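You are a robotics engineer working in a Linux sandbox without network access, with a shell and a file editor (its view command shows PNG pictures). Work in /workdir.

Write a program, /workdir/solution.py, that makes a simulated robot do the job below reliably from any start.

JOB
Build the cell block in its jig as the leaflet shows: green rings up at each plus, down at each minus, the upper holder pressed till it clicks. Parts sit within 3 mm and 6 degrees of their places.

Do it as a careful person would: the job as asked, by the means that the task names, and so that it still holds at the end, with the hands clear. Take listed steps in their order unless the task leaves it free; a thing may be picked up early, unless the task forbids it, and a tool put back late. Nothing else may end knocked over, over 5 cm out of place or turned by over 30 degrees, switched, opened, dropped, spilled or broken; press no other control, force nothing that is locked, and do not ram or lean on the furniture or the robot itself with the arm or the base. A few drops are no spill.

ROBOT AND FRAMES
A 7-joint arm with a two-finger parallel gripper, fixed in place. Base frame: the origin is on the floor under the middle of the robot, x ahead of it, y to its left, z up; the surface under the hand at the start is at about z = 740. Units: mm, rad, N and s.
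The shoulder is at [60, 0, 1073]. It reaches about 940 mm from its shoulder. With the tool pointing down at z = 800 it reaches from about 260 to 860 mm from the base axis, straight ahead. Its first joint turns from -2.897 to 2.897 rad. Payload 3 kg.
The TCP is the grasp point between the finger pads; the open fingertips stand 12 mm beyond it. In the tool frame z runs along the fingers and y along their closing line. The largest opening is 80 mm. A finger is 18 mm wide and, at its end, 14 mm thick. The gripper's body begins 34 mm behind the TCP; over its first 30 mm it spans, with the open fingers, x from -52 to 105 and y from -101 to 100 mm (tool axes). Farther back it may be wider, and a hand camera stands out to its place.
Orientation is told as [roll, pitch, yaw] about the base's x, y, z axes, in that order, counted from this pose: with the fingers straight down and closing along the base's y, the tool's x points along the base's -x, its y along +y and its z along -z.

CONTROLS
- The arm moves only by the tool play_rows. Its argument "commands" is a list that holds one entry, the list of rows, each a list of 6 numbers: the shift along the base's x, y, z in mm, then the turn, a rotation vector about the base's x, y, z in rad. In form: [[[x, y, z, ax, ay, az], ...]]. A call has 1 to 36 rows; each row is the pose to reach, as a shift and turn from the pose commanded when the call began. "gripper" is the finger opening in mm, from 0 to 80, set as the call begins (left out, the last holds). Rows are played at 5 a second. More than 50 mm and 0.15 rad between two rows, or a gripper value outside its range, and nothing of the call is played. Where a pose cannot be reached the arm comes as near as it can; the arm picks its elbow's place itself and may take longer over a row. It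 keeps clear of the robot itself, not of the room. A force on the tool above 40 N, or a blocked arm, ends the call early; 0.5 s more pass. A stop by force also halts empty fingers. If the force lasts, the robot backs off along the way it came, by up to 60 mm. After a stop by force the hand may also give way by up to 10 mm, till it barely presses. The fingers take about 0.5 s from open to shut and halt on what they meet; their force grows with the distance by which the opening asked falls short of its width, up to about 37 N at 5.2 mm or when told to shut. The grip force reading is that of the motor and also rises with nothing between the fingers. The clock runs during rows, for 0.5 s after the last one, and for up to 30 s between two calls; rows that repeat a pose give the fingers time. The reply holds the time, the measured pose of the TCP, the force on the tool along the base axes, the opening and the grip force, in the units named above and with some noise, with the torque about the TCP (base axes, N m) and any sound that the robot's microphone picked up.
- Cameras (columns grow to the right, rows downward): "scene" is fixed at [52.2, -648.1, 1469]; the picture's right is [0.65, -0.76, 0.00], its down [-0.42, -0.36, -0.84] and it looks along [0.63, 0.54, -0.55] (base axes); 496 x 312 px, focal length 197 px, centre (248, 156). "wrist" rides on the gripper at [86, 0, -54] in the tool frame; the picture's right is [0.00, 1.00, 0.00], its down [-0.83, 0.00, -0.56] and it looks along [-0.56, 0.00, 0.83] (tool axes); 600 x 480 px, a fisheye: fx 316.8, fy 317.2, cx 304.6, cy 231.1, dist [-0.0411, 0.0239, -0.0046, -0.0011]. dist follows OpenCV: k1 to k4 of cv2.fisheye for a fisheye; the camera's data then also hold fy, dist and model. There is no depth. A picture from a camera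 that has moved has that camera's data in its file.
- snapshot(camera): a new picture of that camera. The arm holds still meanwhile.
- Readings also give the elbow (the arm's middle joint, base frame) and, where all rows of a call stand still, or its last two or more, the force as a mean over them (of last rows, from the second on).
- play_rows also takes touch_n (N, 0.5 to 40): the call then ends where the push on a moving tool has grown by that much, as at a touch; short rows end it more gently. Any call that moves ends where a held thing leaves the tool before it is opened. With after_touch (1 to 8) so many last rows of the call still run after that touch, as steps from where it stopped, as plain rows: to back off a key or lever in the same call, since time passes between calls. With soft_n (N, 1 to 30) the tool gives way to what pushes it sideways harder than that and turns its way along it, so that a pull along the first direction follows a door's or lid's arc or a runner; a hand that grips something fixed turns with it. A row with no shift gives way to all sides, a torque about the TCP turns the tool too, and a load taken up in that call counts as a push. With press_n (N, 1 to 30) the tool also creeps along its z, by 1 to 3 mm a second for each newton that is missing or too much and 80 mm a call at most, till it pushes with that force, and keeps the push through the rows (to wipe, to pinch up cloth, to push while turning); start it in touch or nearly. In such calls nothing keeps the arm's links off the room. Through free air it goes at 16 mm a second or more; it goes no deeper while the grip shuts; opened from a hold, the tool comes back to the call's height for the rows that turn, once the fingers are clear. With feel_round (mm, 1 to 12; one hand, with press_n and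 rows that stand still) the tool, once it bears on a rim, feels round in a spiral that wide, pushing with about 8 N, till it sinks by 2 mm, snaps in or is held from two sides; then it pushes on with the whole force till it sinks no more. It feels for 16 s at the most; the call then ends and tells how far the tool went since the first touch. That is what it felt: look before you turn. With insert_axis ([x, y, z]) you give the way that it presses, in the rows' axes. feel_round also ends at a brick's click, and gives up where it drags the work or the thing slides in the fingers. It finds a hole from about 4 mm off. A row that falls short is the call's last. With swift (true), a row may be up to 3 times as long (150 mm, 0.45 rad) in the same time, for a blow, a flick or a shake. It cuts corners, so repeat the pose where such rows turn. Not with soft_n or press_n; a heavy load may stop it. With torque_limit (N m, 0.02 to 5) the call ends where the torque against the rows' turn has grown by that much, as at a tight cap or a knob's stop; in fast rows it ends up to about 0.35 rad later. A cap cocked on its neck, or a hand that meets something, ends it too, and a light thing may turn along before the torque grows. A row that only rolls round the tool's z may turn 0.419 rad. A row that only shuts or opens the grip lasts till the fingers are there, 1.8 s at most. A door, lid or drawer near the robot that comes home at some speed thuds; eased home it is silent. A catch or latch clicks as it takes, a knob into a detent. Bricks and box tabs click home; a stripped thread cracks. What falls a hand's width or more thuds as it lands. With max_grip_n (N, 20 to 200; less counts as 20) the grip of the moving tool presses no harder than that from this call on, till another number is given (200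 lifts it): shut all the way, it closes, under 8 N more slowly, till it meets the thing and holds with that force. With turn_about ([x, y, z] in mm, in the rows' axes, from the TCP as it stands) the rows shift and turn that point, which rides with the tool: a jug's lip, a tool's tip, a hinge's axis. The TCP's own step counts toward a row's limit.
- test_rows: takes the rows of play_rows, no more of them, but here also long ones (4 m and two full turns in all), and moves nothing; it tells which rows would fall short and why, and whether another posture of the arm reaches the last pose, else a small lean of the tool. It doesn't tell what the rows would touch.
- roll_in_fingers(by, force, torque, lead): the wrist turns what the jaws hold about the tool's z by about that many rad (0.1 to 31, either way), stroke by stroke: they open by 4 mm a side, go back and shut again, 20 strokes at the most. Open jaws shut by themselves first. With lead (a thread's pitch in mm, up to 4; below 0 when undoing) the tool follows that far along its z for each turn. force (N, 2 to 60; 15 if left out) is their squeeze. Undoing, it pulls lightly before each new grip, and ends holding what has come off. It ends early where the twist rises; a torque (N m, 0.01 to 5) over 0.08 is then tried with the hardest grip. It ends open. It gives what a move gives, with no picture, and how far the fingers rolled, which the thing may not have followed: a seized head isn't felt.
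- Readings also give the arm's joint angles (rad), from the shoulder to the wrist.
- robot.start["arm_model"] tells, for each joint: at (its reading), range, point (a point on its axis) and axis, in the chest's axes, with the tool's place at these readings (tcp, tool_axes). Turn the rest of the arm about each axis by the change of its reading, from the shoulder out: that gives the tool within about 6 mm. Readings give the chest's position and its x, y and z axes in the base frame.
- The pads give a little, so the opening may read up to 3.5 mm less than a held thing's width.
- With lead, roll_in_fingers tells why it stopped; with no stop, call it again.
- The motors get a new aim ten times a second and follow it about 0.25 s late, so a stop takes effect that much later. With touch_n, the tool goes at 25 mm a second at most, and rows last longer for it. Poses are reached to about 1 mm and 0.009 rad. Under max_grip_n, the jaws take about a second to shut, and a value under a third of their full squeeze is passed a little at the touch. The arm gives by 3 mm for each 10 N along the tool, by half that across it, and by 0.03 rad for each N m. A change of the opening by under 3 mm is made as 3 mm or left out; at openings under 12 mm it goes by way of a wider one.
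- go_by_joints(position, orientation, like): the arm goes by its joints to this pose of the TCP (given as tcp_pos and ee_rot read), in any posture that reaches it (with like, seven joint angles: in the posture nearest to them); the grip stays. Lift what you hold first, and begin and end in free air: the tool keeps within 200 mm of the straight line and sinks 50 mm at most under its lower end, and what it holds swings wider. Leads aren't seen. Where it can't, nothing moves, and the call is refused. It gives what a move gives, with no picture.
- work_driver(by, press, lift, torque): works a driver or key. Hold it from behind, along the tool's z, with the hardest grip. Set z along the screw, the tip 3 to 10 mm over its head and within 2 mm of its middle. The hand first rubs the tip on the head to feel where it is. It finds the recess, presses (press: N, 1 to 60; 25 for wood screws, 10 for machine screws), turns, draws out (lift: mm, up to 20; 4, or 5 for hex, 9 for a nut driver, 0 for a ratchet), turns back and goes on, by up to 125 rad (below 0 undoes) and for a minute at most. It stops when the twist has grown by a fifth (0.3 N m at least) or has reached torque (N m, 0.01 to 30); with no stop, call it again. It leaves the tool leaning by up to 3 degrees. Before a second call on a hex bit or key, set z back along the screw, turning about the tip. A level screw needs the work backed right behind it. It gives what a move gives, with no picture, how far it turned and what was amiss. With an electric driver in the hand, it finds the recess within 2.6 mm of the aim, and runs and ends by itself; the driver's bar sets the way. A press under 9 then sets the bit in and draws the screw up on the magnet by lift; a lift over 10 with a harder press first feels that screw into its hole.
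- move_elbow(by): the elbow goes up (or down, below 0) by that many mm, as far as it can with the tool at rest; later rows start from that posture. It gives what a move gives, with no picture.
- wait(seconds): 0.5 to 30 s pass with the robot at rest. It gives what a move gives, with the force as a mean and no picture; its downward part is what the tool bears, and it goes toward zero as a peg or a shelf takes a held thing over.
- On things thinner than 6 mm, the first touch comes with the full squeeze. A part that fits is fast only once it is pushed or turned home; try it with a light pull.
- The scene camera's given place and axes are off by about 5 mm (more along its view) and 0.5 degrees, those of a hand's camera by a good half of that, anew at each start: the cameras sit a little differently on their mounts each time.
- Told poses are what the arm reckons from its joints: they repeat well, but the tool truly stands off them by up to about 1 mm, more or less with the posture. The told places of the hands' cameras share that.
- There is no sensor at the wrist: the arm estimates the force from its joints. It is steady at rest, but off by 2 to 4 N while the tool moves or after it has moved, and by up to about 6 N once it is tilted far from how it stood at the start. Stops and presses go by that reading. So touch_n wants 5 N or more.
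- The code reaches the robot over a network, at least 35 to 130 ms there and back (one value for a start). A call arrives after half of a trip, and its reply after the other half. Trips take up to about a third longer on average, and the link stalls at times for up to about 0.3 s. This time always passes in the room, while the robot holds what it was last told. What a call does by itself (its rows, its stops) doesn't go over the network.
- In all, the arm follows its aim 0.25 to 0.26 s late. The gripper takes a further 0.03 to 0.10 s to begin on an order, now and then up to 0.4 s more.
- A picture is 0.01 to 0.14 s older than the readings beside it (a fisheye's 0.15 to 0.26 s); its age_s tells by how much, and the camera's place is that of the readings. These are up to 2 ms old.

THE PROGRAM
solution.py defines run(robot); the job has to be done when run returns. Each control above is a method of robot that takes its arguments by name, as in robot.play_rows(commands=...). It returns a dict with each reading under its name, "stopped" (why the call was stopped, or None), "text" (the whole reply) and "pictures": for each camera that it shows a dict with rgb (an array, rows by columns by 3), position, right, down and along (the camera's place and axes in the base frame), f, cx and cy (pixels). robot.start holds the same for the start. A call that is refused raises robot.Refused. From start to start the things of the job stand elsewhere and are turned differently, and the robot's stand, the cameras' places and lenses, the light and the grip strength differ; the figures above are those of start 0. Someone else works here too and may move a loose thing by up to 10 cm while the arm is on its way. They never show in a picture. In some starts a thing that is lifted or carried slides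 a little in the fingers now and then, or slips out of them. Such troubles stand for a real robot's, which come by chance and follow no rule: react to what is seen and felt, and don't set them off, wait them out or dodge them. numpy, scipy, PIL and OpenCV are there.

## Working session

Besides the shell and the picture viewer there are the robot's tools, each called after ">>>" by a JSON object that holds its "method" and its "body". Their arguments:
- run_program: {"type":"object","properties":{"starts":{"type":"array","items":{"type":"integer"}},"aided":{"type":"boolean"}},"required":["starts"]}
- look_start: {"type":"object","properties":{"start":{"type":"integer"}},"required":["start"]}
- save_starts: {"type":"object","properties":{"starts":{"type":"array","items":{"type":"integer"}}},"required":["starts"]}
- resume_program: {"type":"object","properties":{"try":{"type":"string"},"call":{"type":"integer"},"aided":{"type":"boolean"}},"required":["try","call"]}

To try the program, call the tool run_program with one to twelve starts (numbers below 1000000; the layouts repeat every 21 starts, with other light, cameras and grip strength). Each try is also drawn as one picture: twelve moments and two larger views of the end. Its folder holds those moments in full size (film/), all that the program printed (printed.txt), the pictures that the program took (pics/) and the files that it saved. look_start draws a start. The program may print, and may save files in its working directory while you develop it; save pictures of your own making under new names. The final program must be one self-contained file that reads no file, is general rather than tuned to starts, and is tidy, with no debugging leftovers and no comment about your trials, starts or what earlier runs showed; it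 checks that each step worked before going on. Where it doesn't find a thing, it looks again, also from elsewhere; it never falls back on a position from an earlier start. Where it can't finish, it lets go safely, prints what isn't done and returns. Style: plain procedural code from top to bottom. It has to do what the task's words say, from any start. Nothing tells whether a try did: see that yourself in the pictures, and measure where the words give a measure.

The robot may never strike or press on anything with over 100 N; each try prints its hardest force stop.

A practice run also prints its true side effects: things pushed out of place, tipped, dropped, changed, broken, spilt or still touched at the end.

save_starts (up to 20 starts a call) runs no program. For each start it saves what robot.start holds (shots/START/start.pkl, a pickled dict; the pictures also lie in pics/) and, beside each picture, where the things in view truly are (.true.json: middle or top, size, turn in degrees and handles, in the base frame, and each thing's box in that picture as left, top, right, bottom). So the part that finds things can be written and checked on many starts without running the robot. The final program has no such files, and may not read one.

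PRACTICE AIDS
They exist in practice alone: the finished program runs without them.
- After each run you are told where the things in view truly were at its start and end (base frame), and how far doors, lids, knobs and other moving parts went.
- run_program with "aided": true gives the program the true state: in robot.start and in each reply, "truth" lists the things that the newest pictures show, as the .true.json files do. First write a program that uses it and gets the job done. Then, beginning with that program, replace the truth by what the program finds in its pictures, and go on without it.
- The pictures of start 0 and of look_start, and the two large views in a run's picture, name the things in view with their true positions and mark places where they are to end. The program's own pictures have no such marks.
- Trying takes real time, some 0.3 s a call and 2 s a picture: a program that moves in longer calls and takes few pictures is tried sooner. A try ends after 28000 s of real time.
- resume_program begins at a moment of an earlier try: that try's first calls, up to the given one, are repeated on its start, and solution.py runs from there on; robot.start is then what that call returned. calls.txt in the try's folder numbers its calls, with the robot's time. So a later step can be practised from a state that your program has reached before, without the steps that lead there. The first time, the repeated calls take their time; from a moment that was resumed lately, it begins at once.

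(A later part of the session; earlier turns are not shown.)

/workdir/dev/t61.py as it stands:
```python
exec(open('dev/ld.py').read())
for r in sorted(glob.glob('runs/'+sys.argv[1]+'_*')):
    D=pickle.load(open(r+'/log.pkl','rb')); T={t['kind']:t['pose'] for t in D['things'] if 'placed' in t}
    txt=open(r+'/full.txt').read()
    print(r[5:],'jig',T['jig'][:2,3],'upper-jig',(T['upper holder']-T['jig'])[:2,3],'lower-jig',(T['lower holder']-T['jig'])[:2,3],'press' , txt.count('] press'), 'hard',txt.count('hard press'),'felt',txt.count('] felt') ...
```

>>> {"method": "run_program", "body": {"starts": [54,55,56,57,58,59,60,61,63,64,66,72]}}

```text
start 54: the program ran to its end; ended at 1067 s after 555 calls; force stops 0; side effects: none; picture: runs/032_start54/film.png
truly, at the start (base frame, mm): black lower holder middle [744.0, 199.0, 776.0], turned 136.0 degrees; green sensing board middle [671.0, 534.0, 781.0], turned -30.0 degrees; banded cell middle [873.0, -192.0, 775.0], turned 40.0 degrees; banded cell middle [681.0, -211.0, 781.0], turned -31.0 degrees; banded cell middle [724.0, -260.0, 781.0], turned 110.0 degrees; banded cell middle [678.0, -256.0, 781.0], turned 63.0 degrees; banded cell middle [762.0, -88.0, 775.0], turned 153.0 degrees; banded cell middle [500.0, 363.0, 775.0], turned -57.0 degrees; banded cell middle [685.0, -165.0, 781.0], turned -125.0 degrees; banded cell middle [729.0, 338.0, 781.0], turned -177.0 degrees; banded cell middle [736.0, 384.0, 781.0], turned 89.0 degrees; banded cell middle [559.0, 443.0, 775.0], turned 1.0 degrees; banded cell middle [690.0, 391.0, 781.0], turned 42.0 degrees; tabbed nickel plate middle [547.0, -186.0, 750.0], turned 179.0 degrees; tabbed nickel plate middle [809.0, -295.0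, 750.0], turned -23.0 degrees; tabbed nickel plate middle [541.0, -350.0, 750.0], turned -96.0 degrees
truly, at the end (base frame, mm): 
 of reach
minus cell in the near row, column 4: the arm stopped: out of reach
minus cell in the near row, column 4: the arm stopped: out of reach
minus cell in the near row, column 4: the arm stopped: out of reach
minus cell in the near row, column 4: the arm stopped: out of reach
minus cell in the near row, column 4: the arm stopped: out of reach
Stopped: gave up on the minus cell in the near row, column 4. Not done: minus cell in the near row, column 4; minus cell in the near row, column 6; bo

start 55: the program ran to its end; ended at 2008 s after 1055 calls; force stops 0; side effects: none; picture: runs/032_start55/film.png
truly, at the start (base frame, mm): black lower holder middle [753.0, 192.0, 776.0], turned 137.0 degrees; green sensing board middle [582.0, 568.0, 781.0], turned -15.0 degrees; banded cell middle [833.0, -191.0, 775.0], turned 150.0 degrees; banded cell middle [669.0, -203.0, 781.0], turned -24.0 degrees; banded cell middle [717.0, -247.0, 781.0], turned 117.0 degrees; banded cell middle [671.0, -249.0, 781.0], turned 70.0 degrees; banded cell middle [763.0, -141.0, 775.0], turned -11.0 degrees; banded cell middle [637.0, 318.0, 775.0], turned 84.0 degrees; banded cell middle [667.0, -157.0, 781.0], turned -118.0 degrees; banded cell middle [738.0, 332.0, 781.0], turned -170.0 degrees; banded cell middle [811.0, 392.0, 775.0], turned 56.0 degrees; banded cell middle [655.0, 474.0, 750.0], turned 47.0 degrees; banded cell middle [694.0, 380.0, 781.0], turned 49.0 degrees; banded cell middle [742.0, 424.0, 781.0], turned 2.0 degrees; tabbed nickel plate middle [813.0, 22.0, 750.0], turned -73.0 degrees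; tabbed nickel plate middle [575.0, -274.0, 750.0], turned 110.0 degrees
truly, at the end (base frame, mm): black lower holder middle [596.0, 99.0, 786.0], turned 90.0 degrees; banded cell middle [613.0, 38.0, 787.0], turned 160.0 degrees; banded cell middle [578.0, 38.0, 787.0], turned -176.0 degrees; tabbed nickel plate middle [596.0, 149.0, 835.0], turned -90.0 degrees; tabbed nickel plate middle [595.0, 99.0, 835.0], turned 90.0 degrees; tabbed nickel plate middle [596.0, 50.0, 835.0], turned 90.0 degrees; blue upper holder middle [595.0, 99.0, 821.0], turned 90.0 degrees; yellow cell caddy middle [692.0, -202.0, 752.0], turned -87.0 degrees; leaflet middle [977.0, 38.0, 873.0], turned -85.0 degrees; yellow cell caddy middle [716.0, 373.0, 752.0], turned -93.0 degrees
gers
plus cell in the near row, column 5: no cell for this place was found
plus cell in the near row, column 5: no cell for this place was found
plus cell in the near row, column 5: the cell slipped out of the fingers
minus cell in the far row, column 6: the cell was dropped on purpose
minus cell in the near row, column 2: the cell was dropped on purpose
minus cell in the near row, column 6: the cell was dropped on purpose
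nickel plate 1: the plate was dropped on purpose
The cell block is built.

start 56: the program ran to its end; ended at 1466 s after 777 calls; force stops 0; side effects: none; picture: runs/032_start56/film.png
truly, at the start (base frame, mm): black lower holder middle [746.0, 259.0, 776.0], turned -86.0 degrees; green sensing board middle [701.0, 580.0, 781.0], turned 8.0 degrees; banded cell middle [786.0, -21.0, 775.0], turned 172.0 degrees; banded cell middle [517.0, -157.0, 775.0], turned 164.0 degrees; banded cell middle [732.0, -194.0, 781.0], turned 119.0 degrees; banded cell middle [686.0, -198.0, 781.0], turned 72.0 degrees; banded cell middle [787.0, 27.0, 775.0], turned -71.0 degrees; banded cell middle [626.0, 326.0, 775.0], turned -38.0 degrees; banded cell middle [678.0, -107.0, 781.0], turned -116.0 degrees; banded cell middle [745.0, 392.0, 781.0], turned 177.0 degrees; banded cell middle [757.0, 436.0, 781.0], turned 83.0 degrees; banded cell middle [575.0, 372.0, 775.0], turned 25.0 degrees; banded cell middle [713.0, 448.0, 781.0], turned 36.0 degrees; banded cell middle [769.0, 480.0, 781.0], turned -11.0 degrees; tabbed nickel plate middle [458.0, 45.0, 750.0], turned 43.0 degrees; tabbed nickel plate middle [479.0, -365.0, 750.0], turned 32.0 degrees
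truly, at the end (base frame, mm): black lower holder middle [595.0, 150.0, 786.0], turned -90.0 degrees; banded cell middle [578.0, 113.0, 788.0], turned 179.0 degrees; banded cell middle [578.0, 88.0, 788.0], turned 106.0 degrees; banded cell middle [578.0, 186.0, 788.0], turned 102.0 degrees; banded cell middle [578.0, 211.0, 788.0], turned -73.0 degrees; banded cell middle [578.0, 137.0, 787.0], turned -11.0 degrees; banded cell middle [578.0, 162.0, 788.0], turned -5.0 degrees; tabbed nickel plate middle [597.0, 100.0, 835.0], turned 90.0 degrees; tabbed nickel plate middle [597.0, 149.0, 835.0], turned 90.0 degrees; tabbed nickel plate middle [597.0, 198.0, 835.0], turned -90.0 degrees; blue upper holder middle [597.0, 150.0, 821.0], turned -90.0 degrees; yellow cell caddy middle [705.0, -150.0, 752.0], turned -85.0 degrees; leaflet middle [964.0, 167.0, 873.0], turned -87.0 degrees; yellow cell caddy middle [735.0, 442.0, 752.0], turned -105.0 degrees
lower holder: the lower holder was dropped on purpose
plus cell in the near row, column 1: the cell was dropped on purpose
minus cell in the near row, column 2: the cell was dropped on purpose
minus cell in the near row, column 6: no cell was found
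board: the board was dropped on purpose
upper holder: the upper holder was dropped on purpose
nickel plate 2: the plate was dropped on purpose
The cell block is built.

start 57: the program ran to its end; ended at 2212 s after 1180 calls; force stops 0; side effects: none; picture: runs/032_start57/film.png
truly, at the start (base frame, mm): black lower holder middle [727.0, -335.0, 776.0], turned 87.0 degrees; green sensing board middle [852.0, 22.0, 781.0], turned -76.0 degrees; banded cell middle [496.0, -630.0, 775.0], turned -149.0 degrees; banded cell middle [292.0, -501.0, 775.0], turned 42.0 degrees; banded cell middle [421.0, -604.0, 781.0], turned 71.0 degrees; banded cell middle [387.0, -573.0, 781.0], turned 24.0 degrees; banded cell middle [574.0, -507.0, 775.0], turned -107.0 degrees; banded cell middle [688.0, -184.0, 775.0], turned -79.0 degrees; banded cell middle [449.0, -506.0, 781.0], turned -164.0 degrees; banded cell middle [837.0, -259.0, 781.0], turned 147.0 degrees; banded cell middle [870.0, -226.0, 781.0], turned 53.0 degrees; banded cell middle [752.0, -57.0, 775.0], turned -156.0 degrees; banded cell middle [838.0, -193.0, 781.0], turned 6.0 degrees; banded cell middle [903.0, -194.0, 781.0], turned -41.0 degrees; tabbed nickel plate middle [372.0, -399.0, 750.0], turned 20.0 degrees; tabbed nickel plate middle [230.0, -579.0, 750.0], turned -36.0 degrees
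truly, at the end (base frame, mm): black lower holder middle [562.0, -280.0, 786.0], turned 45.0 degrees; banded cell middle [507.0, -311.0, 788.0], turned -90.0 degrees; banded cell middle [532.0, -337.0, 788.0], turned 32.0 degrees; tabbed nickel plate middle [528.0, -316.0, 835.0], turned 45.0 degrees; tabbed nickel plate middle [563.0, -282.0, 835.0], turned 45.0 degrees; tabbed nickel plate middle [598.0, -247.0, 835.0], turned 45.0 degrees; blue upper holder middle [563.0, -281.0, 821.0], turned -135.0 degrees; yellow cell caddy middle [443.0, -566.0, 752.0], turned -143.0 degrees; leaflet middle [837.0, -511.0, 873.0], turned -132.0 degrees; yellow cell caddy middle [854.0, -210.0, 752.0], turned -135.0 degrees
pped out of the fingers
minus cell in the near row, column 2: the cell would not go in
minus cell in the near row, column 2: the cell would not go in
minus cell in the near row, column 2: the cell would not go in
minus cell in the near row, column 2: the cell slipped out of the fingers
board: the board was dropped on purpose
upper holder: the upper holder was dropped on purpose
nickel plate 1: the plate is not where it was
nickel plate 1: the plate was dropped on purpose
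The cell block is built.

start 58: the program ran to its end; ended at 1669 s after 822 calls; force stops 0; side effects: none; picture: runs/032_start58/film.png
truly, at the start (base frame, mm): black lower holder middle [729.0, 205.0, 776.0], turned 70.0 degrees; green sensing board middle [719.0, 525.0, 781.0], turned 3.0 degrees; banded cell middle [846.0, -150.0, 775.0], turned -70.0 degrees; banded cell middle [540.0, -213.0, 775.0], turned 101.0 degrees; banded cell middle [711.0, -264.0, 781.0], turned 116.0 degrees; banded cell middle [665.0, -266.0, 781.0], turned 69.0 degrees; banded cell middle [779.0, -136.0, 775.0], turned 82.0 degrees; banded cell middle [623.0, 267.0, 775.0], turned 136.0 degrees; banded cell middle [662.0, -174.0, 781.0], turned -119.0 degrees; banded cell middle [739.0, 339.0, 781.0], turned -160.0 degrees; banded cell middle [807.0, 439.0, 775.0], turned 57.0 degrees; banded cell middle [553.0, 378.0, 775.0], turned -70.0 degrees; banded cell middle [688.0, 379.0, 781.0], turned 59.0 degrees; banded cell middle [727.0, 430.0, 781.0], turned 12.0 degrees; tabbed nickel plate middle [651.0, -400.0, 750.0], turned -165.0 degrees; tabbed nickel plate middle [912.0, -197.0, 750.0], turned 85.0 degrees
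truly, at the end (base frame, mm): black lower holder middle [595.0, 101.0, 786.0], turned 90.0 degrees; green sensing board middle [667.0, 456.0, 755.0], turned 7.0 degrees; banded cell middle [613.0, 113.0, 787.0], turned -39.0 degrees; banded cell middle [578.0, 162.0, 787.0], turned 131.0 degrees; banded cell middle [578.0, 138.0, 787.0], turned -141.0 degrees; banded cell middle [577.0, 89.0, 787.0], turned -168.0 degrees; banded cell middle [577.0, 64.0, 787.0], turned 11.0 degrees; banded cell middle [578.0, 113.0, 787.0], turned -71.0 degrees; banded cell middle [577.0, 39.0, 787.0], turned -11.0 degrees; banded cell middle [613.0, 88.0, 787.0], turned -134.0 degrees; banded cell middle [613.0, 162.0, 787.0], turned -19.0 degrees; banded cell middle [613.0, 64.0, 787.0], turned -100.0 degrees; banded cell middle [612.0, 39.0, 787.0], turned 86.0 degrees; banded cell middle [613.0, 138.0, 787.0], turned 38.0 degrees; tabbed nickel plate middle [651.0, -400.0, 750.0], turned -165.0 degrees; tabbed nickel plate middle [912.0, -197.0, 750.0], turned 85.0 degrees
ell in the near row, column 5: no cell for this place was found
board: the board was dropped on purpose
board: the fingers missed the board
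board: the fingers missed the board
board: the fingers missed the board
board: the fingers missed the board
board: the fingers missed the board
board: the fingers missed the board
board: the fingers missed the board
board: the fingers missed the board
Stopped: gave up on the board. Not done: board; upper holder; nickel plate 1; nickel plate 2; nickel plate 3

start 59: the program ran to its end; ended at 1545 s after 766 calls; force stops 0; side effects: wj cell on the floor; picture: runs/032_start59/film.png
truly, at the start (base frame, mm): black lower holder middle [737.0, 318.0, 776.0], turned 138.0 degrees; green sensing board middle [666.0, 610.0, 781.0], turned -17.0 degrees; banded cell middle [869.0, -61.0, 775.0], turned 69.0 degrees; banded cell middle [658.0, -69.0, 781.0], turned -5.0 degrees; banded cell middle [718.0, -95.0, 781.0], turned 136.0 degrees; banded cell middle [675.0, -112.0, 781.0], turned 89.0 degrees; banded cell middle [739.0, 66.0, 775.0], turned -172.0 degrees; banded cell middle [465.0, 353.0, 775.0], turned -129.0 degrees; banded cell middle [641.0, -26.0, 781.0], turned -99.0 degrees; banded cell middle [754.0, 434.0, 781.0], turned -166.0 degrees; banded cell middle [752.0, 479.0, 781.0], turned 100.0 degrees; banded cell middle [486.0, 405.0, 775.0], turned -20.0 degrees; banded cell middle [706.0, 478.0, 781.0], turned 53.0 degrees; banded cell middle [750.0, 525.0, 781.0], turned 6.0 degrees; tabbed nickel plate middle [678.0, -353.0, 750.0], turned -19.0 degrees; tabbed nickel plate middle [828.0, 71.0, 750.0], turned -120.0 degrees
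truly, at the end (base frame, mm): black lower holder middle [594.0, 199.0, 786.0], turned 90.0 degrees; green sensing board middle [666.0, 610.0, 781.0], turned -17.0 degrees; banded cell middle [612.0, 211.0, 787.0], turned 84.0 degrees; banded cell middle [577.0, 261.0, 787.0], turned 118.0 degrees; banded cell middle [718.0, -95.0, 781.0], turned 135.0 degrees; banded cell middle [675.0, -112.0, 781.0], turned 88.0 degrees; banded cell middle [576.0, 211.0, 787.0], turned -169.0 degrees; banded cell middle [612.0, 162.0, 787.0], turned -159.0 degrees; banded cell middle [641.0, -26.0, 781.0], turned -99.0 degrees; banded cell middle [754.0, 434.0, 781.0], turned -166.0 degrees; banded cell middle [612.0, 261.0, 787.0], turned -169.0 degrees; banded cell middle [706.0, 478.0, 781.0], turned 53.0 degrees; banded cell middle [750.0, 525.0, 781.0], turned 6.0 degrees; tabbed nickel plate middle [678.0, -353.0, 750.0], turned -19.0 degrees; tabbed nickel plate middle [828.0, 71.0, 750.0], turned -120.0 degrees; tabbed nickel plate middle [481.0, 24.0, 750.0], turned -72.0 degrees
plus cell in the near row, column 5: no cell for this place was found
plus cell in the near row, column 5: no cell for this place was found
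plus cell in the near row, column 5: no cell for this place was found
plus cell in the near row, column 5: no cell for this place was found
plus cell in the near row, column 5: no cell for this place was found
Stopped: gave up on the plus cell in the near row, column 5. Not done: plus cell in the near row, column 5; minus cell in the far row, column 2; minus

start 60: the program ran to its end; ended at 1618 s after 872 calls; force stops 0; side effects: none; picture: runs/032_start60/film.png
truly, at the start (base frame, mm): black lower holder middle [772.0, 252.0, 776.0], turned -145.0 degrees; green sensing board middle [670.0, 610.0, 781.0], turned 8.0 degrees; banded cell middle [732.0, -118.0, 781.0], turned 19.0 degrees; banded cell middle [537.0, -177.0, 775.0], turned 124.0 degrees; banded cell middle [731.0, -164.0, 781.0], turned 113.0 degrees; banded cell middle [685.0, -164.0, 781.0], turned 66.0 degrees; banded cell middle [874.0, -103.0, 775.0], turned 67.0 degrees; banded cell middle [695.0, 375.0, 781.0], turned 150.0 degrees; banded cell middle [686.0, -72.0, 781.0], turned -122.0 degrees; banded cell middle [741.0, 379.0, 781.0], turned -163.0 degrees; banded cell middle [828.0, 405.0, 775.0], turned 63.0 degrees; banded cell middle [600.0, 525.0, 775.0], turned 160.0 degrees; banded cell middle [691.0, 420.0, 781.0], turned 56.0 degrees; banded cell middle [733.0, 470.0, 781.0], turned 9.0 degrees; tabbed nickel plate middle [813.0, -37.0, 750.0], turned 94.0 degrees; tabbed nickel plate middle [606.0, -379.0, 750.0], turned 68.0 degrees
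truly, at the end (base frame, mm): black lower holder middle [595.0, 151.0, 786.0], turned 90.0 degrees; banded cell middle [577.0, 89.0, 787.0], turned -34.0 degrees; banded cell middle [612.0, 89.0, 787.0], turned 84.0 degrees; tabbed nickel plate middle [595.0, 102.0, 835.0], turned 90.0 degrees; tabbed nickel plate middle [595.0, 200.0, 835.0], turned 90.0 degrees; tabbed nickel plate middle [595.0, 151.0, 835.0], turned 90.0 degrees; blue upper holder middle [595.0, 151.0, 821.0], turned -90.0 degrees; yellow cell caddy middle [708.0, -118.0, 752.0], turned -90.0 degrees; yellow cell caddy middle [714.0, 423.0, 752.0], turned -85.0 degrees; leaflet middle [989.0, 172.0, 873.0], turned -95.0 degrees
plus cell in the far row, column 5: the cell was dropped on purpose
board: the board was dropped on purpose
board: the board would not go in
upper holder: the upper holder was dropped on purpose
nickel plate 1: the plate was dropped on purpose
The cell block is built.

start 61: the program ran to its end; ended at 1686 s after 896 calls; force stops 0; side effects: none; picture: runs/032_start61/film.png
truly, at the start (base frame, mm): black lower holder middle [749.0, 208.0, 776.0], turned -77.0 degrees; green sensing board middle [708.0, 545.0, 781.0], turned -13.0 degrees; banded cell middle [865.0, -184.0, 775.0], turned 21.0 degrees; banded cell middle [664.0, -212.0, 781.0], turned -20.0 degrees; banded cell middle [716.0, -252.0, 781.0], turned 121.0 degrees; banded cell middle [670.0, -258.0, 781.0], turned 74.0 degrees; banded cell middle [704.0, -161.0, 781.0], turned -67.0 degrees; banded cell middle [509.0, 179.0, 775.0], turned 52.0 degrees; banded cell middle [658.0, -167.0, 781.0], turned -114.0 degrees; banded cell middle [720.0, 356.0, 781.0], turned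 -167.0 degrees; banded cell middle [814.0, 341.0, 775.0], turned 172.0 degrees; banded cell middle [591.0, 372.0, 775.0], turned 121.0 degrees; banded cell middle [673.0, 401.0, 781.0], turned 52.0 degrees; banded cell middle [718.0, 448.0, 781.0], turned 5.0 degrees; tabbed nickel plate middle [859.0, -75.0, 750.0], turned -1.0 degrees; tabbed nickel plate middle [620.0, -409.0, 750.0], turned -38.0 degrees
truly, at the end (base frame, mm): black lower holder middle [596.0, 100.0, 786.0], turned -90.0 degrees; banded cell middle [614.0, 39.0, 788.0], turned -164.0 degrees; banded cell middle [578.0, 39.0, 788.0], turned -141.0 degrees; tabbed nickel plate middle [597.0, 150.0, 835.0], turned 90.0 degrees; tabbed nickel plate middle [597.0, 101.0, 835.0], turned 90.0 degrees; tabbed nickel plate middle [597.0, 51.0, 835.0], turned 90.0 degrees; blue upper holder middle [596.0, 100.0, 821.0], turned -90.0 degrees; yellow cell caddy middle [687.0, -209.0, 752.0], turned -83.0 degrees; leaflet middle [994.0, 201.0, 873.0], turned -77.0 degrees; yellow cell caddy middle [697.0, 402.0, 752.0], turned -90.0 degrees
holder: the lower holder was dropped on purpose
minus cell in the far row, column 2: the cell was dropped on purpose
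minus cell in the near row, column 6: the cell was dropped on purpose
minus cell in the near row, column 6: the cell was dropped on purpose
board: the board was dropped on purpose
board: the board slipped out of the fingers
board: the board slipped out of the fingers
nickel plate 2: the plate would not go in
nickel plate 3: the plate was dropped on purpose
The cell block is built.

start 63: the program ran to its end; ended at 1946 s after 1057 calls; force stops 0; side effects: none; picture: runs/032_start63/film.png
truly, at the start (base frame, mm): black lower holder middle [749.0, 282.0, 776.0], turned 16.0 degrees; green sensing board middle [703.0, 608.0, 781.0], turned -15.0 degrees; banded cell middle [726.0, -148.0, 781.0], turned 20.0 degrees; banded cell middle [644.0, -8.0, 775.0], turned 143.0 degrees; banded cell middle [726.0, -194.0, 781.0], turned 114.0 degrees; banded cell middle [680.0, -194.0, 781.0], turned 67.0 degrees; banded cell middle [833.0, 10.0, 775.0], turned -86.0 degrees; banded cell middle [572.0, 315.0, 775.0], turned -113.0 degrees; banded cell middle [680.0, -102.0, 781.0], turned -121.0 degrees; banded cell middle [789.0, 387.0, 781.0], turned -152.0 degrees; banded cell middle [776.0, 431.0, 781.0], turned 114.0 degrees; banded cell middle [654.0, 520.0, 775.0], turned -4.0 degrees; banded cell middle [732.0, 418.0, 781.0], turned 67.0 degrees; banded cell middle [763.0, 475.0, 781.0], turned 20.0 degrees; tabbed nickel plate middle [602.0, -401.0, 750.0], turned -99.0 degrees; tabbed nickel plate middle [547.0, -166.0, 750.0], turned 130.0 degrees
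truly, at the end (base frame, mm): black lower holder middle [596.0, 150.0, 786.0], turned 90.0 degrees; banded cell middle [579.0, 88.0, 788.0], turned -42.0 degrees; banded cell middle [614.0, 88.0, 788.0], turned 99.0 degrees; tabbed nickel plate middle [598.0, 150.0, 835.0], turned -89.0 degrees; tabbed nickel plate middle [598.0, 100.0, 835.0], turned -89.0 degrees; tabbed nickel plate middle [597.0, 198.0, 835.0], turned 91.0 degrees; blue upper holder middle [597.0, 150.0, 821.0], turned 91.0 degrees; yellow cell caddy middle [704.0, -148.0, 752.0], turned -90.0 degrees; leaflet middle [996.0, 148.0, 873.0], turned -100.0 degrees; yellow cell caddy middle [754.0, 425.0, 752.0], turned -74.0 degrees
 holder: the lower holder was dropped on purpose
plus cell in the near row, column 5: the cell was dropped on purpose
minus cell in the near row, column 4: the cell was dropped on purpose
minus cell in the near row, column 6: the cell was dropped on purpose
board: the board was dropped on purpose
board: the fingers missed the board
upper holder: the upper holder was dropped on purpose
nickel plate 1: the plate is not where it was
nickel plate 3: the plate would not go in
The cell block is built.

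start 64: the program ran to its end; ended at 2028 s after 1045 calls; force stops 0; side effects: wj cell was dropped, not set down; wj cell was dropped, not set down; wj cell was dropped, not set down; wj cell was dropped, not set down; picture: runs/032_start64/film.png
truly, at the start (base frame, mm): black lower holder middle [731.0, 200.0, 776.0], turned -85.0 degrees; green sensing board middle [556.0, 574.0, 781.0], turned 15.0 degrees; banded cell middle [931.0, -108.0, 775.0], turned 36.0 degrees; banded cell middle [722.0, -215.0, 781.0], turned -13.0 degrees; banded cell middle [778.0, -249.0, 781.0], turned 128.0 degrees; banded cell middle [733.0, -260.0, 781.0], turned 81.0 degrees; banded cell middle [802.0, -103.0, 775.0], turned 37.0 degrees; banded cell middle [582.0, 285.0, 775.0], turned 17.0 degrees; banded cell middle [712.0, -170.0, 781.0], turned -107.0 degrees; banded cell middle [725.0, 333.0, 781.0], turned -166.0 degrees; banded cell middle [698.0, 485.0, 775.0], turned 104.0 degrees; banded cell middle [502.0, 427.0, 775.0], turned -50.0 degrees; banded cell middle [677.0, 377.0, 781.0], turned 53.0 degrees; banded cell middle [721.0, 425.0, 781.0], turned 6.0 degrees; tabbed nickel plate middle [472.0, -247.0, 750.0], turned 132.0 degrees; tabbed nickel plate middle [540.0, -350.0, 750.0], turned 101.0 degrees
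truly, at the end (base frame, mm): black lower holder middle [595.0, 100.0, 786.0], turned -90.0 degrees; banded cell middle [577.0, 113.0, 788.0], turned -10.0 degrees; banded cell middle [577.0, 137.0, 787.0], turned 29.0 degrees; banded cell middle [612.0, 39.0, 787.0], turned -164.0 degrees; banded cell middle [577.0, 162.0, 788.0], turned -12.0 degrees; banded cell middle [577.0, 64.0, 788.0], turned 178.0 degrees; banded cell middle [577.0, 88.0, 787.0], turned 61.0 degrees; banded cell middle [577.0, 39.0, 787.0], turned 17.0 degrees; tabbed nickel plate middle [595.0, 51.0, 835.0], turned -91.0 degrees; tabbed nickel plate middle [595.0, 149.0, 836.0], turned -90.0 degrees; tabbed nickel plate middle [595.0, 100.0, 835.0], turned 90.0 degrees; blue upper holder middle [595.0, 100.0, 821.0], turned -90.0 degrees; leaflet middle [944.0, 162.0, 873.0], turned -102.0 degrees; yellow cell caddy middle [745.0, -209.0, 752.0], turned -77.0 degrees; yellow cell caddy middle [700.0, 378.0, 752.0], turned -88.0 degrees
s cell in the far row, column 2: the cell was dropped on purpose
minus cell in the far row, column 4: the cell slipped out of the fingers
minus cell in the far row, column 6: the cell was dropped on purpose
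minus cell in the near row, column 4: the cell was dropped on purpose
minus cell in the near row, column 6: no cell was found
board: the board was dropped on purpose
upper holder: the upper holder was dropped on purpose
nickel plate 2: the plate was dropped on purpose
The cell block is built.

start 66: the program ran to its end; ended at 1408 s after 747 calls; force stops 0; side effects: none; picture: runs/032_start66/film.png
truly, at the start (base frame, mm): black lower holder middle [786.0, 199.0, 776.0], turned 131.0 degrees; green sensing board middle [599.0, 552.0, 781.0], turned 5.0 degrees; banded cell middle [909.0, -185.0, 775.0], turned 98.0 degrees; banded cell middle [706.0, -186.0, 781.0], turned -22.0 degrees; banded cell middle [756.0, -228.0, 781.0], turned 119.0 degrees; banded cell middle [710.0, -232.0, 781.0], turned 72.0 degrees; banded cell middle [879.0, -138.0, 775.0], turned -72.0 degrees; banded cell middle [584.0, 270.0, 775.0], turned 74.0 degrees; banded cell middle [702.0, -140.0, 781.0], turned -116.0 degrees; banded cell middle [737.0, 326.0, 781.0], turned -173.0 degrees; banded cell middle [741.0, 372.0, 781.0], turned 93.0 degrees; banded cell middle [551.0, 360.0, 775.0], turned 63.0 degrees; banded cell middle [695.0, 376.0, 781.0], turned 46.0 degrees; banded cell middle [744.0, 418.0, 781.0], turned -1.0 degrees; tabbed nickel plate middle [721.0, -325.0, 750.0], turned 66.0 degrees; tabbed nickel plate middle [580.0, -240.0, 750.0], turned -25.0 degrees
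truly, at the end (base frame, mm): black lower holder middle [644.0, 101.0, 786.0], turned 90.0 degrees; banded cell middle [627.0, 162.0, 787.0], turned -51.0 degrees; banded cell middle [627.0, 138.0, 787.0], turned -136.0 degrees; banded cell middle [627.0, 88.0, 787.0], turned 175.0 degrees; banded cell middle [627.0, 64.0, 787.0], turned 42.0 degrees; banded cell middle [627.0, 39.0, 787.0], turned -176.0 degrees; banded cell middle [627.0, 113.0, 787.0], turned 34.0 degrees; banded cell middle [662.0, 39.0, 787.0], turned 66.0 degrees; tabbed nickel plate middle [644.0, 150.0, 835.0], turned 90.0 degrees; tabbed nickel plate middle [644.0, 101.0, 835.0], turned 90.0 degrees; tabbed nickel plate middle [644.0, 52.0, 835.0], turned 90.0 degrees; blue upper holder middle [645.0, 101.0, 821.0], turned -90.0 degrees; yellow cell caddy middle [729.0, -184.0, 752.0], turned -85.0 degrees; yellow cell caddy middle [716.0, 375.0, 752.0], turned -95.0 degrees
lower holder: the lower holder was dropped on purpose
lower holder: the lower holder slipped out of the fingers
minus cell in the far row, column 6: the cell was dropped on purpose
board: the board was dropped on purpose
upper holder: the upper holder was dropped on purpose
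upper holder: the upper holder slipped out of the fingers
upper holder: the upper holder slipped out of the fingers
The cell block is built.

start 72: the program ran to its end; ended at 1057 s after 509 calls; force stops 0; side effects: none; picture: runs/032_start72/film.png
truly, at the start (base frame, mm): black lower holder middle [732.0, 199.0, 776.0], turned -77.0 degrees; green sensing board middle [739.0, 525.0, 781.0], turned 21.0 degrees; banded cell middle [870.0, -182.0, 775.0], turned -3.0 degrees; banded cell middle [667.0, -211.0, 781.0], turned -33.0 degrees; banded cell middle [708.0, -262.0, 781.0], turned 108.0 degrees; banded cell middle [662.0, -257.0, 781.0], turned 61.0 degrees; banded cell middle [810.0, -81.0, 775.0], turned 173.0 degrees; banded cell middle [703.0, 340.0, 775.0], turned -9.0 degrees; banded cell middle [672.0, -165.0, 781.0], turned -127.0 degrees; banded cell middle [630.0, 345.0, 781.0], turned -176.0 degrees; banded cell middle [794.0, 336.0, 775.0], turned -98.0 degrees; banded cell middle [597.0, 443.0, 781.0], turned -51.0 degrees; banded cell middle [591.0, 397.0, 781.0], turned 43.0 degrees; banded cell middle [643.0, 437.0, 781.0], turned -4.0 degrees; tabbed nickel plate middle [526.0, -131.0, 750.0], turned -135.0 degrees; tabbed nickel plate middle [580.0, -260.0, 750.0], turned 15.0 degrees
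truly, at the end (base frame, mm): black lower holder middle [595.0, 99.0, 786.0], turned -90.0 degrees; green sensing board middle [739.0, 525.0, 781.0], turned 21.0 degrees; banded cell middle [613.0, 161.0, 787.0], turned 118.0 degrees; banded cell middle [578.0, 161.0, 787.0], turned -49.0 degrees; banded cell middle [708.0, -262.0, 781.0], turned 108.0 degrees; banded cell middle [663.0, -257.0, 781.0], turned 61.0 degrees; banded cell middle [613.0, 63.0, 787.0], turned -171.0 degrees; banded cell middle [666.0, 359.0, 762.0], turned 75.0 degrees; banded cell middle [672.0, -165.0, 781.0], turned -127.0 degrees; banded cell middle [637.0, 339.0, 781.0], turned -177.0 degrees; banded cell middle [613.0, 111.0, 787.0], turned -112.0 degrees; banded cell middle [578.0, 111.0, 787.0], turned 148.0 degrees; banded cell middle [597.0, 391.0, 781.0], turned 48.0 degrees; banded cell middle [650.0, 430.0, 781.0], turned 3.0 degrees; tabbed nickel plate middle [526.0, -131.0, 750.0], turned -135.0 degrees; tabbed nickel plate middle [580.0, -260.0, 750.0], turned 15.0 degrees
plus cell in the near row, column 5: no cell for this place was found
plus cell in the near row, column 5: no cell for this place was found
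plus cell in the near row, column 5: no cell for this place was found
plus cell in the near row, column 5: no cell for this place was found
plus cell in the near row, column 5: no cell for this place was found
Stopped: gave up on the plus cell in the near row, column 5. Not done: plus cell in the near row, column 5; minus cell in the far row, column 2; minus
```

```bash
cd /workdir; grep -H "centre" runs/032_*/full.txt | cut -c10-200; python dev/t61.py 032 2>/dev/null; echo; grep -n "PART\|FORCED\|>>\|: the\|: no\|nearer\|landed" runs/032_start64/full.txt | cut -c1-150
```

```text
start56/full.txt:[647 p156] centre [-1.49  1.08 -0.  ] [-0.49  0.44  0.11] [0.8, 0.2, 2.4] 59.5
start56/full.txt:[651 p157] centred [-1.44  0.9 ]
start57/full.txt:[1011 p225] centre [-1.1   1.52 -0.  ] [-0.21  0.26  0.29] [0.4, -1.0, 1.7] 59.6
start57/full.txt:[1015 p226] centred [-1.01  1.29]
start57/full.txt:[1051 p238] centre [-0.96  1.38 -0.  ] [-0.16  0.46 -0.11] [1.0, -1.4, 1.8] 59.6
start57/full.txt:[1055 p239] centred [-1.01  1.29]
start57/full.txt:[1098 p251] centre [-0.95  1.39 -0.  ] [-0.25  0.11  0.09] [-0.1, -3.0, 1.9] 59.6
start57/full.txt:[1102 p252] centred [-0.87  1.33]
start61/full.txt:[684 p165] centre [-1.37 -0.68 -0.  ] [-0.73 -0.1   0.02] [2.8, 1.7, 0.9] 59.8
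start61/full.txt:[688 p166] centred [-1.45 -0.64]
start63/full.txt:[800 p180] centre [-2.11  0.93 -0.  ] [-1.39  0.6  -0.26] [3.2, -1.2, 0.9] 59.5
start63/full.txt:[804 p181] centred [-1.75  0.49]
start63/full.txt:[843 p193] centre [-1.77  0.2  -0.  ] [-1.   -0.1  -0.06] [2.4, -0.9, 1.3] 59.5
start63/full.txt:[847 p194] centred [-1.9   0.39]

4:[28 p14] PART lower holder [729.81 199.65 738.56] [5.18 0.   0.  ] [-80.    0.   74.5]
9:[40 p16] FORCED DROP lower holder [729.9 118.5 920.4]
10:[41 p16] >> None {'heard': 'thud'} [614.1, 34.0, 919.8]
11:lower holder: the lower holder was dropped on purpose
14:[62 p25] PART lower holder [714.67 197.97 739.59] [5.08 0.   0.  ] [-80.    0.   74.5]
26:[83 p29] PART cell [696.7  485.13 774.4 ] [45.    4.95 -4.95] [-0. -0. 27.]
38:[104 p33] PART cell [ 800.97 -103.13  774.52] [15.  0.  0.] [-0. -0. 27.]
43:[117 p35] >> stopped in row 6: the held thing left the tool; the commande {'heard': 'thud'} [751.4, -96.8, 920.3]
44:plus cell in the far row, column 3: the cell slipped out of the fingers
49:[142 p46] PART cell [ 721.58 -214.66  780.48] [60.  0.  0.] [-0.  0. 27.]
61:[162 p50] PART cell [500.51 426.93 773.96] [75.  0.  0.] [-0. -0. 27.]
70:[180 p53] >> stopped in row 4: it sank and bears again, or is held from t {} [612.6, 64.3, 813.7]
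75:[184 p54] PART cell [581.35 284.39 773.9 ] [60.  0.  0.] [ 0.  0. 27.]
87:[205 p58] nearer cell [ 930.17 -108.07  774.2 ] [ 92.01   7.38 -31.83] [ -0. -32.   0.] [375.73 413.18 775.2 ]
93:[222 p61] landed [ 0.11 -0.45  0.26  0.03  0.05 -0.31] [-0.9, -0.3, 4.0]
94:[224 p61] PART cell [375.73 413.18 775.2 ] [90.  0.  0.] [-0. -0. 27.]
99:[233 p63] FORCED DROP cell [375.7 412.5 853.2]
100:plus cell in the near row, column 3: the cell was dropped on purpose
104:[257 p72] PART cell [375.02 412.07 775.07] [75.  0.  0.] [ 0. -0. 27.]
116:[281 p76] nearer cell [ 845.63 -113.93  750.58] [75.99  6.79 -1.69] [0. 0. 0.] [417.19 377.91 750.3 ]
121:[294 p78] FORCED DROP cell [ 789.3 -105.9  920.2]
122:[295 p78] >> None {'heard': 'thud'} [706.9, -59.8, 920.3]
123:plus cell in the near row, column 5: the cell was dropped on purpose
126:[316 p87] nearer cell [ 710.77 -170.22  781.54] [15.  0. -0.] [0. 0. 0.] [417.19 377.91 773.2 ]
132:[334 p90] landed [ 0.19 -0.12  0.15  0.14 -0.4  -0.03] [0.6, 0.5, 3.2]
136:[357 p99] nearer cell [432.93 387.83 750.09] [-55.93  30.65  20.73] [0. 0. 0.] [417.19 377.91 775.2 ]
142:[371 p102] landed [ 0.15 -0.25 -0.15  0.06  0.16 -0.13] [1.1, -0.3, 3.2]
143:[373 p102] PART cell [417.19 377.91 775.2 ] [75.  0.  0.] [-0. -0. 27.]
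155:[394 p106] PART cell [720.55 424.06 782.69] [60.  0. -0.] [  0.  -0. -27.]
160:[407 p108] FORCED DROP cell [703.  413.9 919.8]
161:minus cell in the far row, column 2: the cell was dropped on purpose
165:[429 p117] PART cell [ 776.75 -248.76  781.99] [15.  0. -0.] [  0.  -0. -27.]
177:[452 p121] PART cell [723.79 332.51 781.13] [60.  0. -0.] [  0.  -0. -27.]
182:[461 p123] >> stopped in row 10: the held thing left the tool; the command {'heard': 'thud'} [633.1, 171.8, 920.7]
183:minus cell in the far row, column 4: the cell slipped out of the fingers
190:[486 p134] PART cell [675.79 376.26 781.63] [60.  0. -0.] [ -0.  -0. -27.]
202:[509 p138] PART cell [ 732.06 -259.73  782.37] [15.  0. -0.] [ -0.   0. -27.]
207:[518 p140] FORCED DROP cell [ 685.3 -214.1  920.1]
208:[519 p140] >> None {'heard': 'thud, thud'} [657.1, -117.0, 920.8]
209:minus cell in the far row, column 6: the cell was dropped on purpose
215:[540 p149] PART cell [ 755.78 -101.53  775.35] [15.  0. -0.] [ -0.  -0. -27.]
227:[558 p153] nearer cell [ 652.75 -153.19  749.67] [132.93 -27.09 -25.2 ] [ 0.  0. 15.] [417.19 377.91 775.  ]
233:[575 p156] landed [ 0.26 -1.18 -0.31  0.17 -0.22  0.03] [-1.1, -0.4, 1.6]
234:[577 p156] PART cell [417.19 377.91 775.  ] [90.  0.  0.] [ -0.    0.  -38.5]
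246:[598 p160] nearer cell [635.57 231.72 756.57] [ 82.79 -29.76   3.76] [0. 0. 0.] [417.19 377.91 750.27]
252:[614 p163] landed [-0.03 -0.06  0.65 -0.21 -0.22 -0.01] [-0.5, 0.2, 0.3]
253:[616 p163] nearer cell [417.19 377.91 750.27] [-15.     9.58  35.74] [0. 0. 0.] [417.19 377.91 775.  ]
258:[630 p165] FORCED DROP cell [446.7 368.8 920.3]
259:[631 p165] >> None {'heard': 'thud'} [444.5, 369.3, 919.6]
260:minus cell in the near row, column 4: the cell was dropped on purpose
266:[656 p176] nearer cell [415.96 376.26 751.48] [-16.15  10.29  35.54] [0. 0. 0.] [485.1  364.54 775.  ]
272:[671 p179] landed [-0.32 -0.49  0.28 -0.04 -0.3  -0.24] [-1.0, -1.6, 4.2]
273:[673 p179] PART cell [485.1  364.54 775.  ] [75. -0.  0.] [  0.    0.  -38.5]
285:minus cell in the near row, column 6: no cell was found
289:[715 p192] nearer cell [706.89 388.94 773.93] [137.38  14.9   16.19] [0. 0. 0.] [417.19 377.91 775.  ]
296:[732 p195] landed [ 0.94  0.6  -0.58 -0.01  0.21 -0.09] [-0.8, 0.6, 1.0]
297:[734 p195] PART cell [417.19 377.91 775.  ] [60. -0. -0.] [ -0.   -0.  -38.5]
311:[763 p201] PART board [555.2  573.88 747.5 ] [14.69  0.    0.  ] [-0.  0. 67.]
316:[775 p203] FORCED DROP board [504.5 513.9 919.6]
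317:[776 p203] >> None {'heard': 'thud'} [526.9, 409.3, 920.2]
318:board: the board was dropped on purpose
321:[797 p212] PART board [506.47 497.66 742.29] [20.96  0.    0.  ] [-0. 13. 33.]
326:[813 p214] landed [-0.04  0.27  0.37 -0.11 -0.11 -0.4 ] [0.8, 0.4, 2.9]
329:[833 p215] landed [-0.64 -0.53 -7.69  0.   -0.18  0.11] [-1.5, -0.7, 2.4]
341:[858 p219] PART upper holder [710.05 -24.06 740.17] [69.54  0.    0.  ] [-0.   0.  14.5]
346:[867 p221] FORCED DROP upper holder [710.  -23.7 920. ]
347:[868 p221] >> None {'heard': 'thud'} [626.2, 65.5, 919.4]
348:upper holder: the upper holder was dropped on purpose
352:[891 p231] PART upper holder [708.48 -23.99 739.2 ] [ 69.63 -13.12   4.87] [ 0.    0.   15.43]
365:[918 p235] >> None {'heard': 'snap'} [594.3, 101.5, 837.8]
371:[923 p237] PART plate [ 539.36 -350.45  739.1 ] [-78.39   0.     0.  ] [ 0. -0. 15.]
384:[948 p242] PART plate [ 585.98 -208.38  740.14] [-32.89   0.     0.  ] [ 0. -0. 15.]
389:[957 p244] FORCED DROP plate [ 586.2 -208.9  800.7]
390:nickel plate 2: the plate was dropped on purpose
395:[983 p254] PART plate [ 585.81 -209.39  740.15] [146.19   0.     0.  ] [-0.  0. 15.]
408:[1008 p259] PART plate [ 470.88 -246.34  740.66] [-48.01   0.     0.  ] [ 0. -0. 15.]
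```

```bash
cd /workdir; tail -60 runs/032_start54/full.txt | cut -c1-200; grep -n "FORCED" runs/032_start54/full.txt
```

```text
[394 p102] base [-0.38  0.64  0.84  0.    0.    0.19] 0.81
[400 p102] settled [-0.01 -0.42 -0.57 -0.09 -0.14  0.04] [1.5, -1.9, -1.4]
[401 p102] down [ 0.13 -0.27 -4.37 -0.09 -0.14  0.04] [1.3, -1.6, 1.7]
[403 p103] grip [-0.04  0.02 -0.04  0.05 -0.03 -0.04] [0.8, 0.73, 0.67, 0.67, 0.35, 0.3, 0.3, 0.43, 0.43, 0.26, 0.26]
[403 p103] base [ 0.05 -0.1   0.8   0.    0.    0.  ] 0.82
[409 p103] settled [ 0.11 -0.19  0.04  0.13  0.23 -0.  ] [1.5, -0.6, 1.0]
[410 p103] down [ 0.23 -0.39 -4.25  0.07  0.23 -0.  ] [1.4, -0.6, 2.8]
[412 p104] grip [-0.    0.03 -0.04  0.08 -0.04 -0.05] [0.77, 0.65, 0.59, 0.59, 0.36, 0.31, 0.3, 0.43, 0.43, 0.2, 0.19]
[412 p104] base [-0.14 -0.11  0.78  0.    0.    0.  ] 0.83
[418 p104] settled [-0.17  0.02 -0.52 -0.14  0.37  0.35] [1.0, -0.8, 0.3]
[419 p104] down [-0.3   0.25 -4.22 -0.25  0.37  0.35] [0.9, -1.4, 2.9]
[421 p105] grip [-0.04  0.03  0.01  0.06 -0.04 -0.13] [0.8, 0.69, 0.6, 0.65, 0.39, 0.33, 0.33, 0.44, 0.44, 0.22, 0.15]
[421 p105] base [ 0.03 -0.    0.83  0.    0.    0.02] 0.81
[427 p105] settled [ 0.11  0.22 -0.36 -0.02  0.04  0.18] [1.3, -1.1, 0.2]
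[428 p105] down [-0.26  0.25  0.63 -0.31 -0.08  0.23] [-1.2, -1.7, 2.0]
[432 p106] placed [0.05 0.22 0.87] [0. 0. 0.] 0.91
[432 p106] CHECKPOINT 
[432 p106] STEP minus cell in the near row, column 4
[432 p106] nearer cell [674.15 423.54 762.84] [-35.99   4.11   5.66] [0. 0. 0.] [445.34 406.34 750.29]
[435 p107] locate cell [ 0.1  -0.09  0.24] 0.85
[437 p108] locate cell [-0.2   0.34 -0.54] 0.87
[437 p108] locate cell [ 0.26 -0.23 -0.48] 0.87
[444 p108] pick cell [-0.06  0.02 -0.23  0.2  -0.01 -0.22] width 20.0 42.3
[448 p109] grip [ 0.41  0.17 -0.27  0.35  0.31 -0.04] [0.88, 0.81, 0.75, 0.75, 0.67, 0.42, 0.18, 0.76, 0.76, 0.75, 0.75]
[451 p109] landed [-0.53 -0.26  0.11  0.1   0.02 -0.2 ] [1.5, -2.4, 3.2]
[453 p109] nearer cell [445.34 406.34 750.29] [-15.     9.58  35.74] [0. 0. 0.] [445.34 406.34 775.  ]
[456 p110] locate cell [ 1.18  2.06 -0.91] 0.83
[458 p111] locate cell [ 0.55 -0.05 -0.23] 0.94
[458 p111] locate cell [-0.04 -0.05  0.44] 0.85
[463 p111] pick cell [-0.37  0.13 -0.63 -0.07 -0.1  -0.06] width 19.8 42.2
[467 p112] grip [ 0.72 -0.08  1.51  0.16 -4.24  0.04] [0.61, 0.85, 0.79, 0.77, 0.31, 0.31, 0.31, 0.08, 0.79, 0.78, 0.78]
[471 p112] landed [-0.51 -0.02 -0.01  0.03 -0.13 -0.07] [1.0, -1.3, 1.6]
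[473 p112] PART cell [445.34 406.34 775.  ] [75. -0.  0.] [  0.    0.  -38.5]
[475 p113] locate cell [ 1.14 -1.22  0.25] 0.91
[477 p114] locate cell [-0.29 -0.44 -0.18] 0.83
[477 p114] locate cell [ 0.23  0.5  -0.6 ] 0.87
[480 p114] pick cell [-0.39 -0.6   0.38 -0.11  0.11 -0.11] width 19.8 42.0
[482 p114] FORCED DROP cell [446.8 404.9 919.7]
[483 p114] >> None {'heard': 'thud, thud'} [489.4, 302.3, 919.9]
minus cell in the near row, column 4: the cell was dropped on purpose
[504 p123] CHECKPOINT stock
[504 p123] STEP minus cell in the near row, column 4
[504 p123] nearer cell [341.71 390.21 749.76] [183.97   2.56 -36.91] [0. 0. 0.] [445.34 406.34 775.  ]
[507 p124] locate cell [ 0.68 -0.03 -0.57] 0.61
[509 p125] locate cell [-0.55  0.2   0.25] 0.98
[509 p125] locate cell [ 0.02 -0.1   0.2 ] 0.79
[513 p125] pick cell [-0.01 -0.2  -0.17 -0.15  0.01 -0.11] width 19.8 42.3
[517 p126] grip [-0.66  0.31 -0.43  0.42 -0.32 -0.72] [0.89, 0.78, 0.72, 0.23, 0.27, 0.3, 0.25, 0.74, 0.72, 0.72, 0.72]
[521 p126] landed [-0.44  0.24  0.13  0.24 -0.17 -0.04] [-0.8, -1.2, 6.3]
[523 p126] PART cell [445.34 406.34 775.  ] [90.  0.  0.] [ -0.    0.  -38.5]
minus cell in the near row, column 4: the arm stopped: out of reach
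minus cell in the near row, column 4: the arm stopped: out of reach
minus cell in the near row, column 4: the arm stopped: out of reach
minus cell in the near row, column 4: the arm stopped: out of reach
minus cell in the near row, column 4: the arm stopped: out of reach
minus cell in the near row, column 4: the arm stopped: out of reach
minus cell in the near row, column 4: the arm stopped: out of reach
minus cell in the near row, column 4: the arm stopped: out of reach
Stopped: gave up on the minus cell in the near row, column 4. Not done: minus cell in the near row, column 4; minus cell in the near row, column 6; board; upper holder; nickel plate 1; nickel plate 2;
[555 p126] END 1067.0
9:[37 p16] FORCED DROP lower holder [727.8 127.8 920. ]
144:[303 p75] FORCED DROP cell [691.5 390.3 919.9]
155:[337 p86] FORCED DROP cell [ 692.7 -248.5  919. ]
215:[482 p114] FORCED DROP cell [446.8 404.9 919.7]
```

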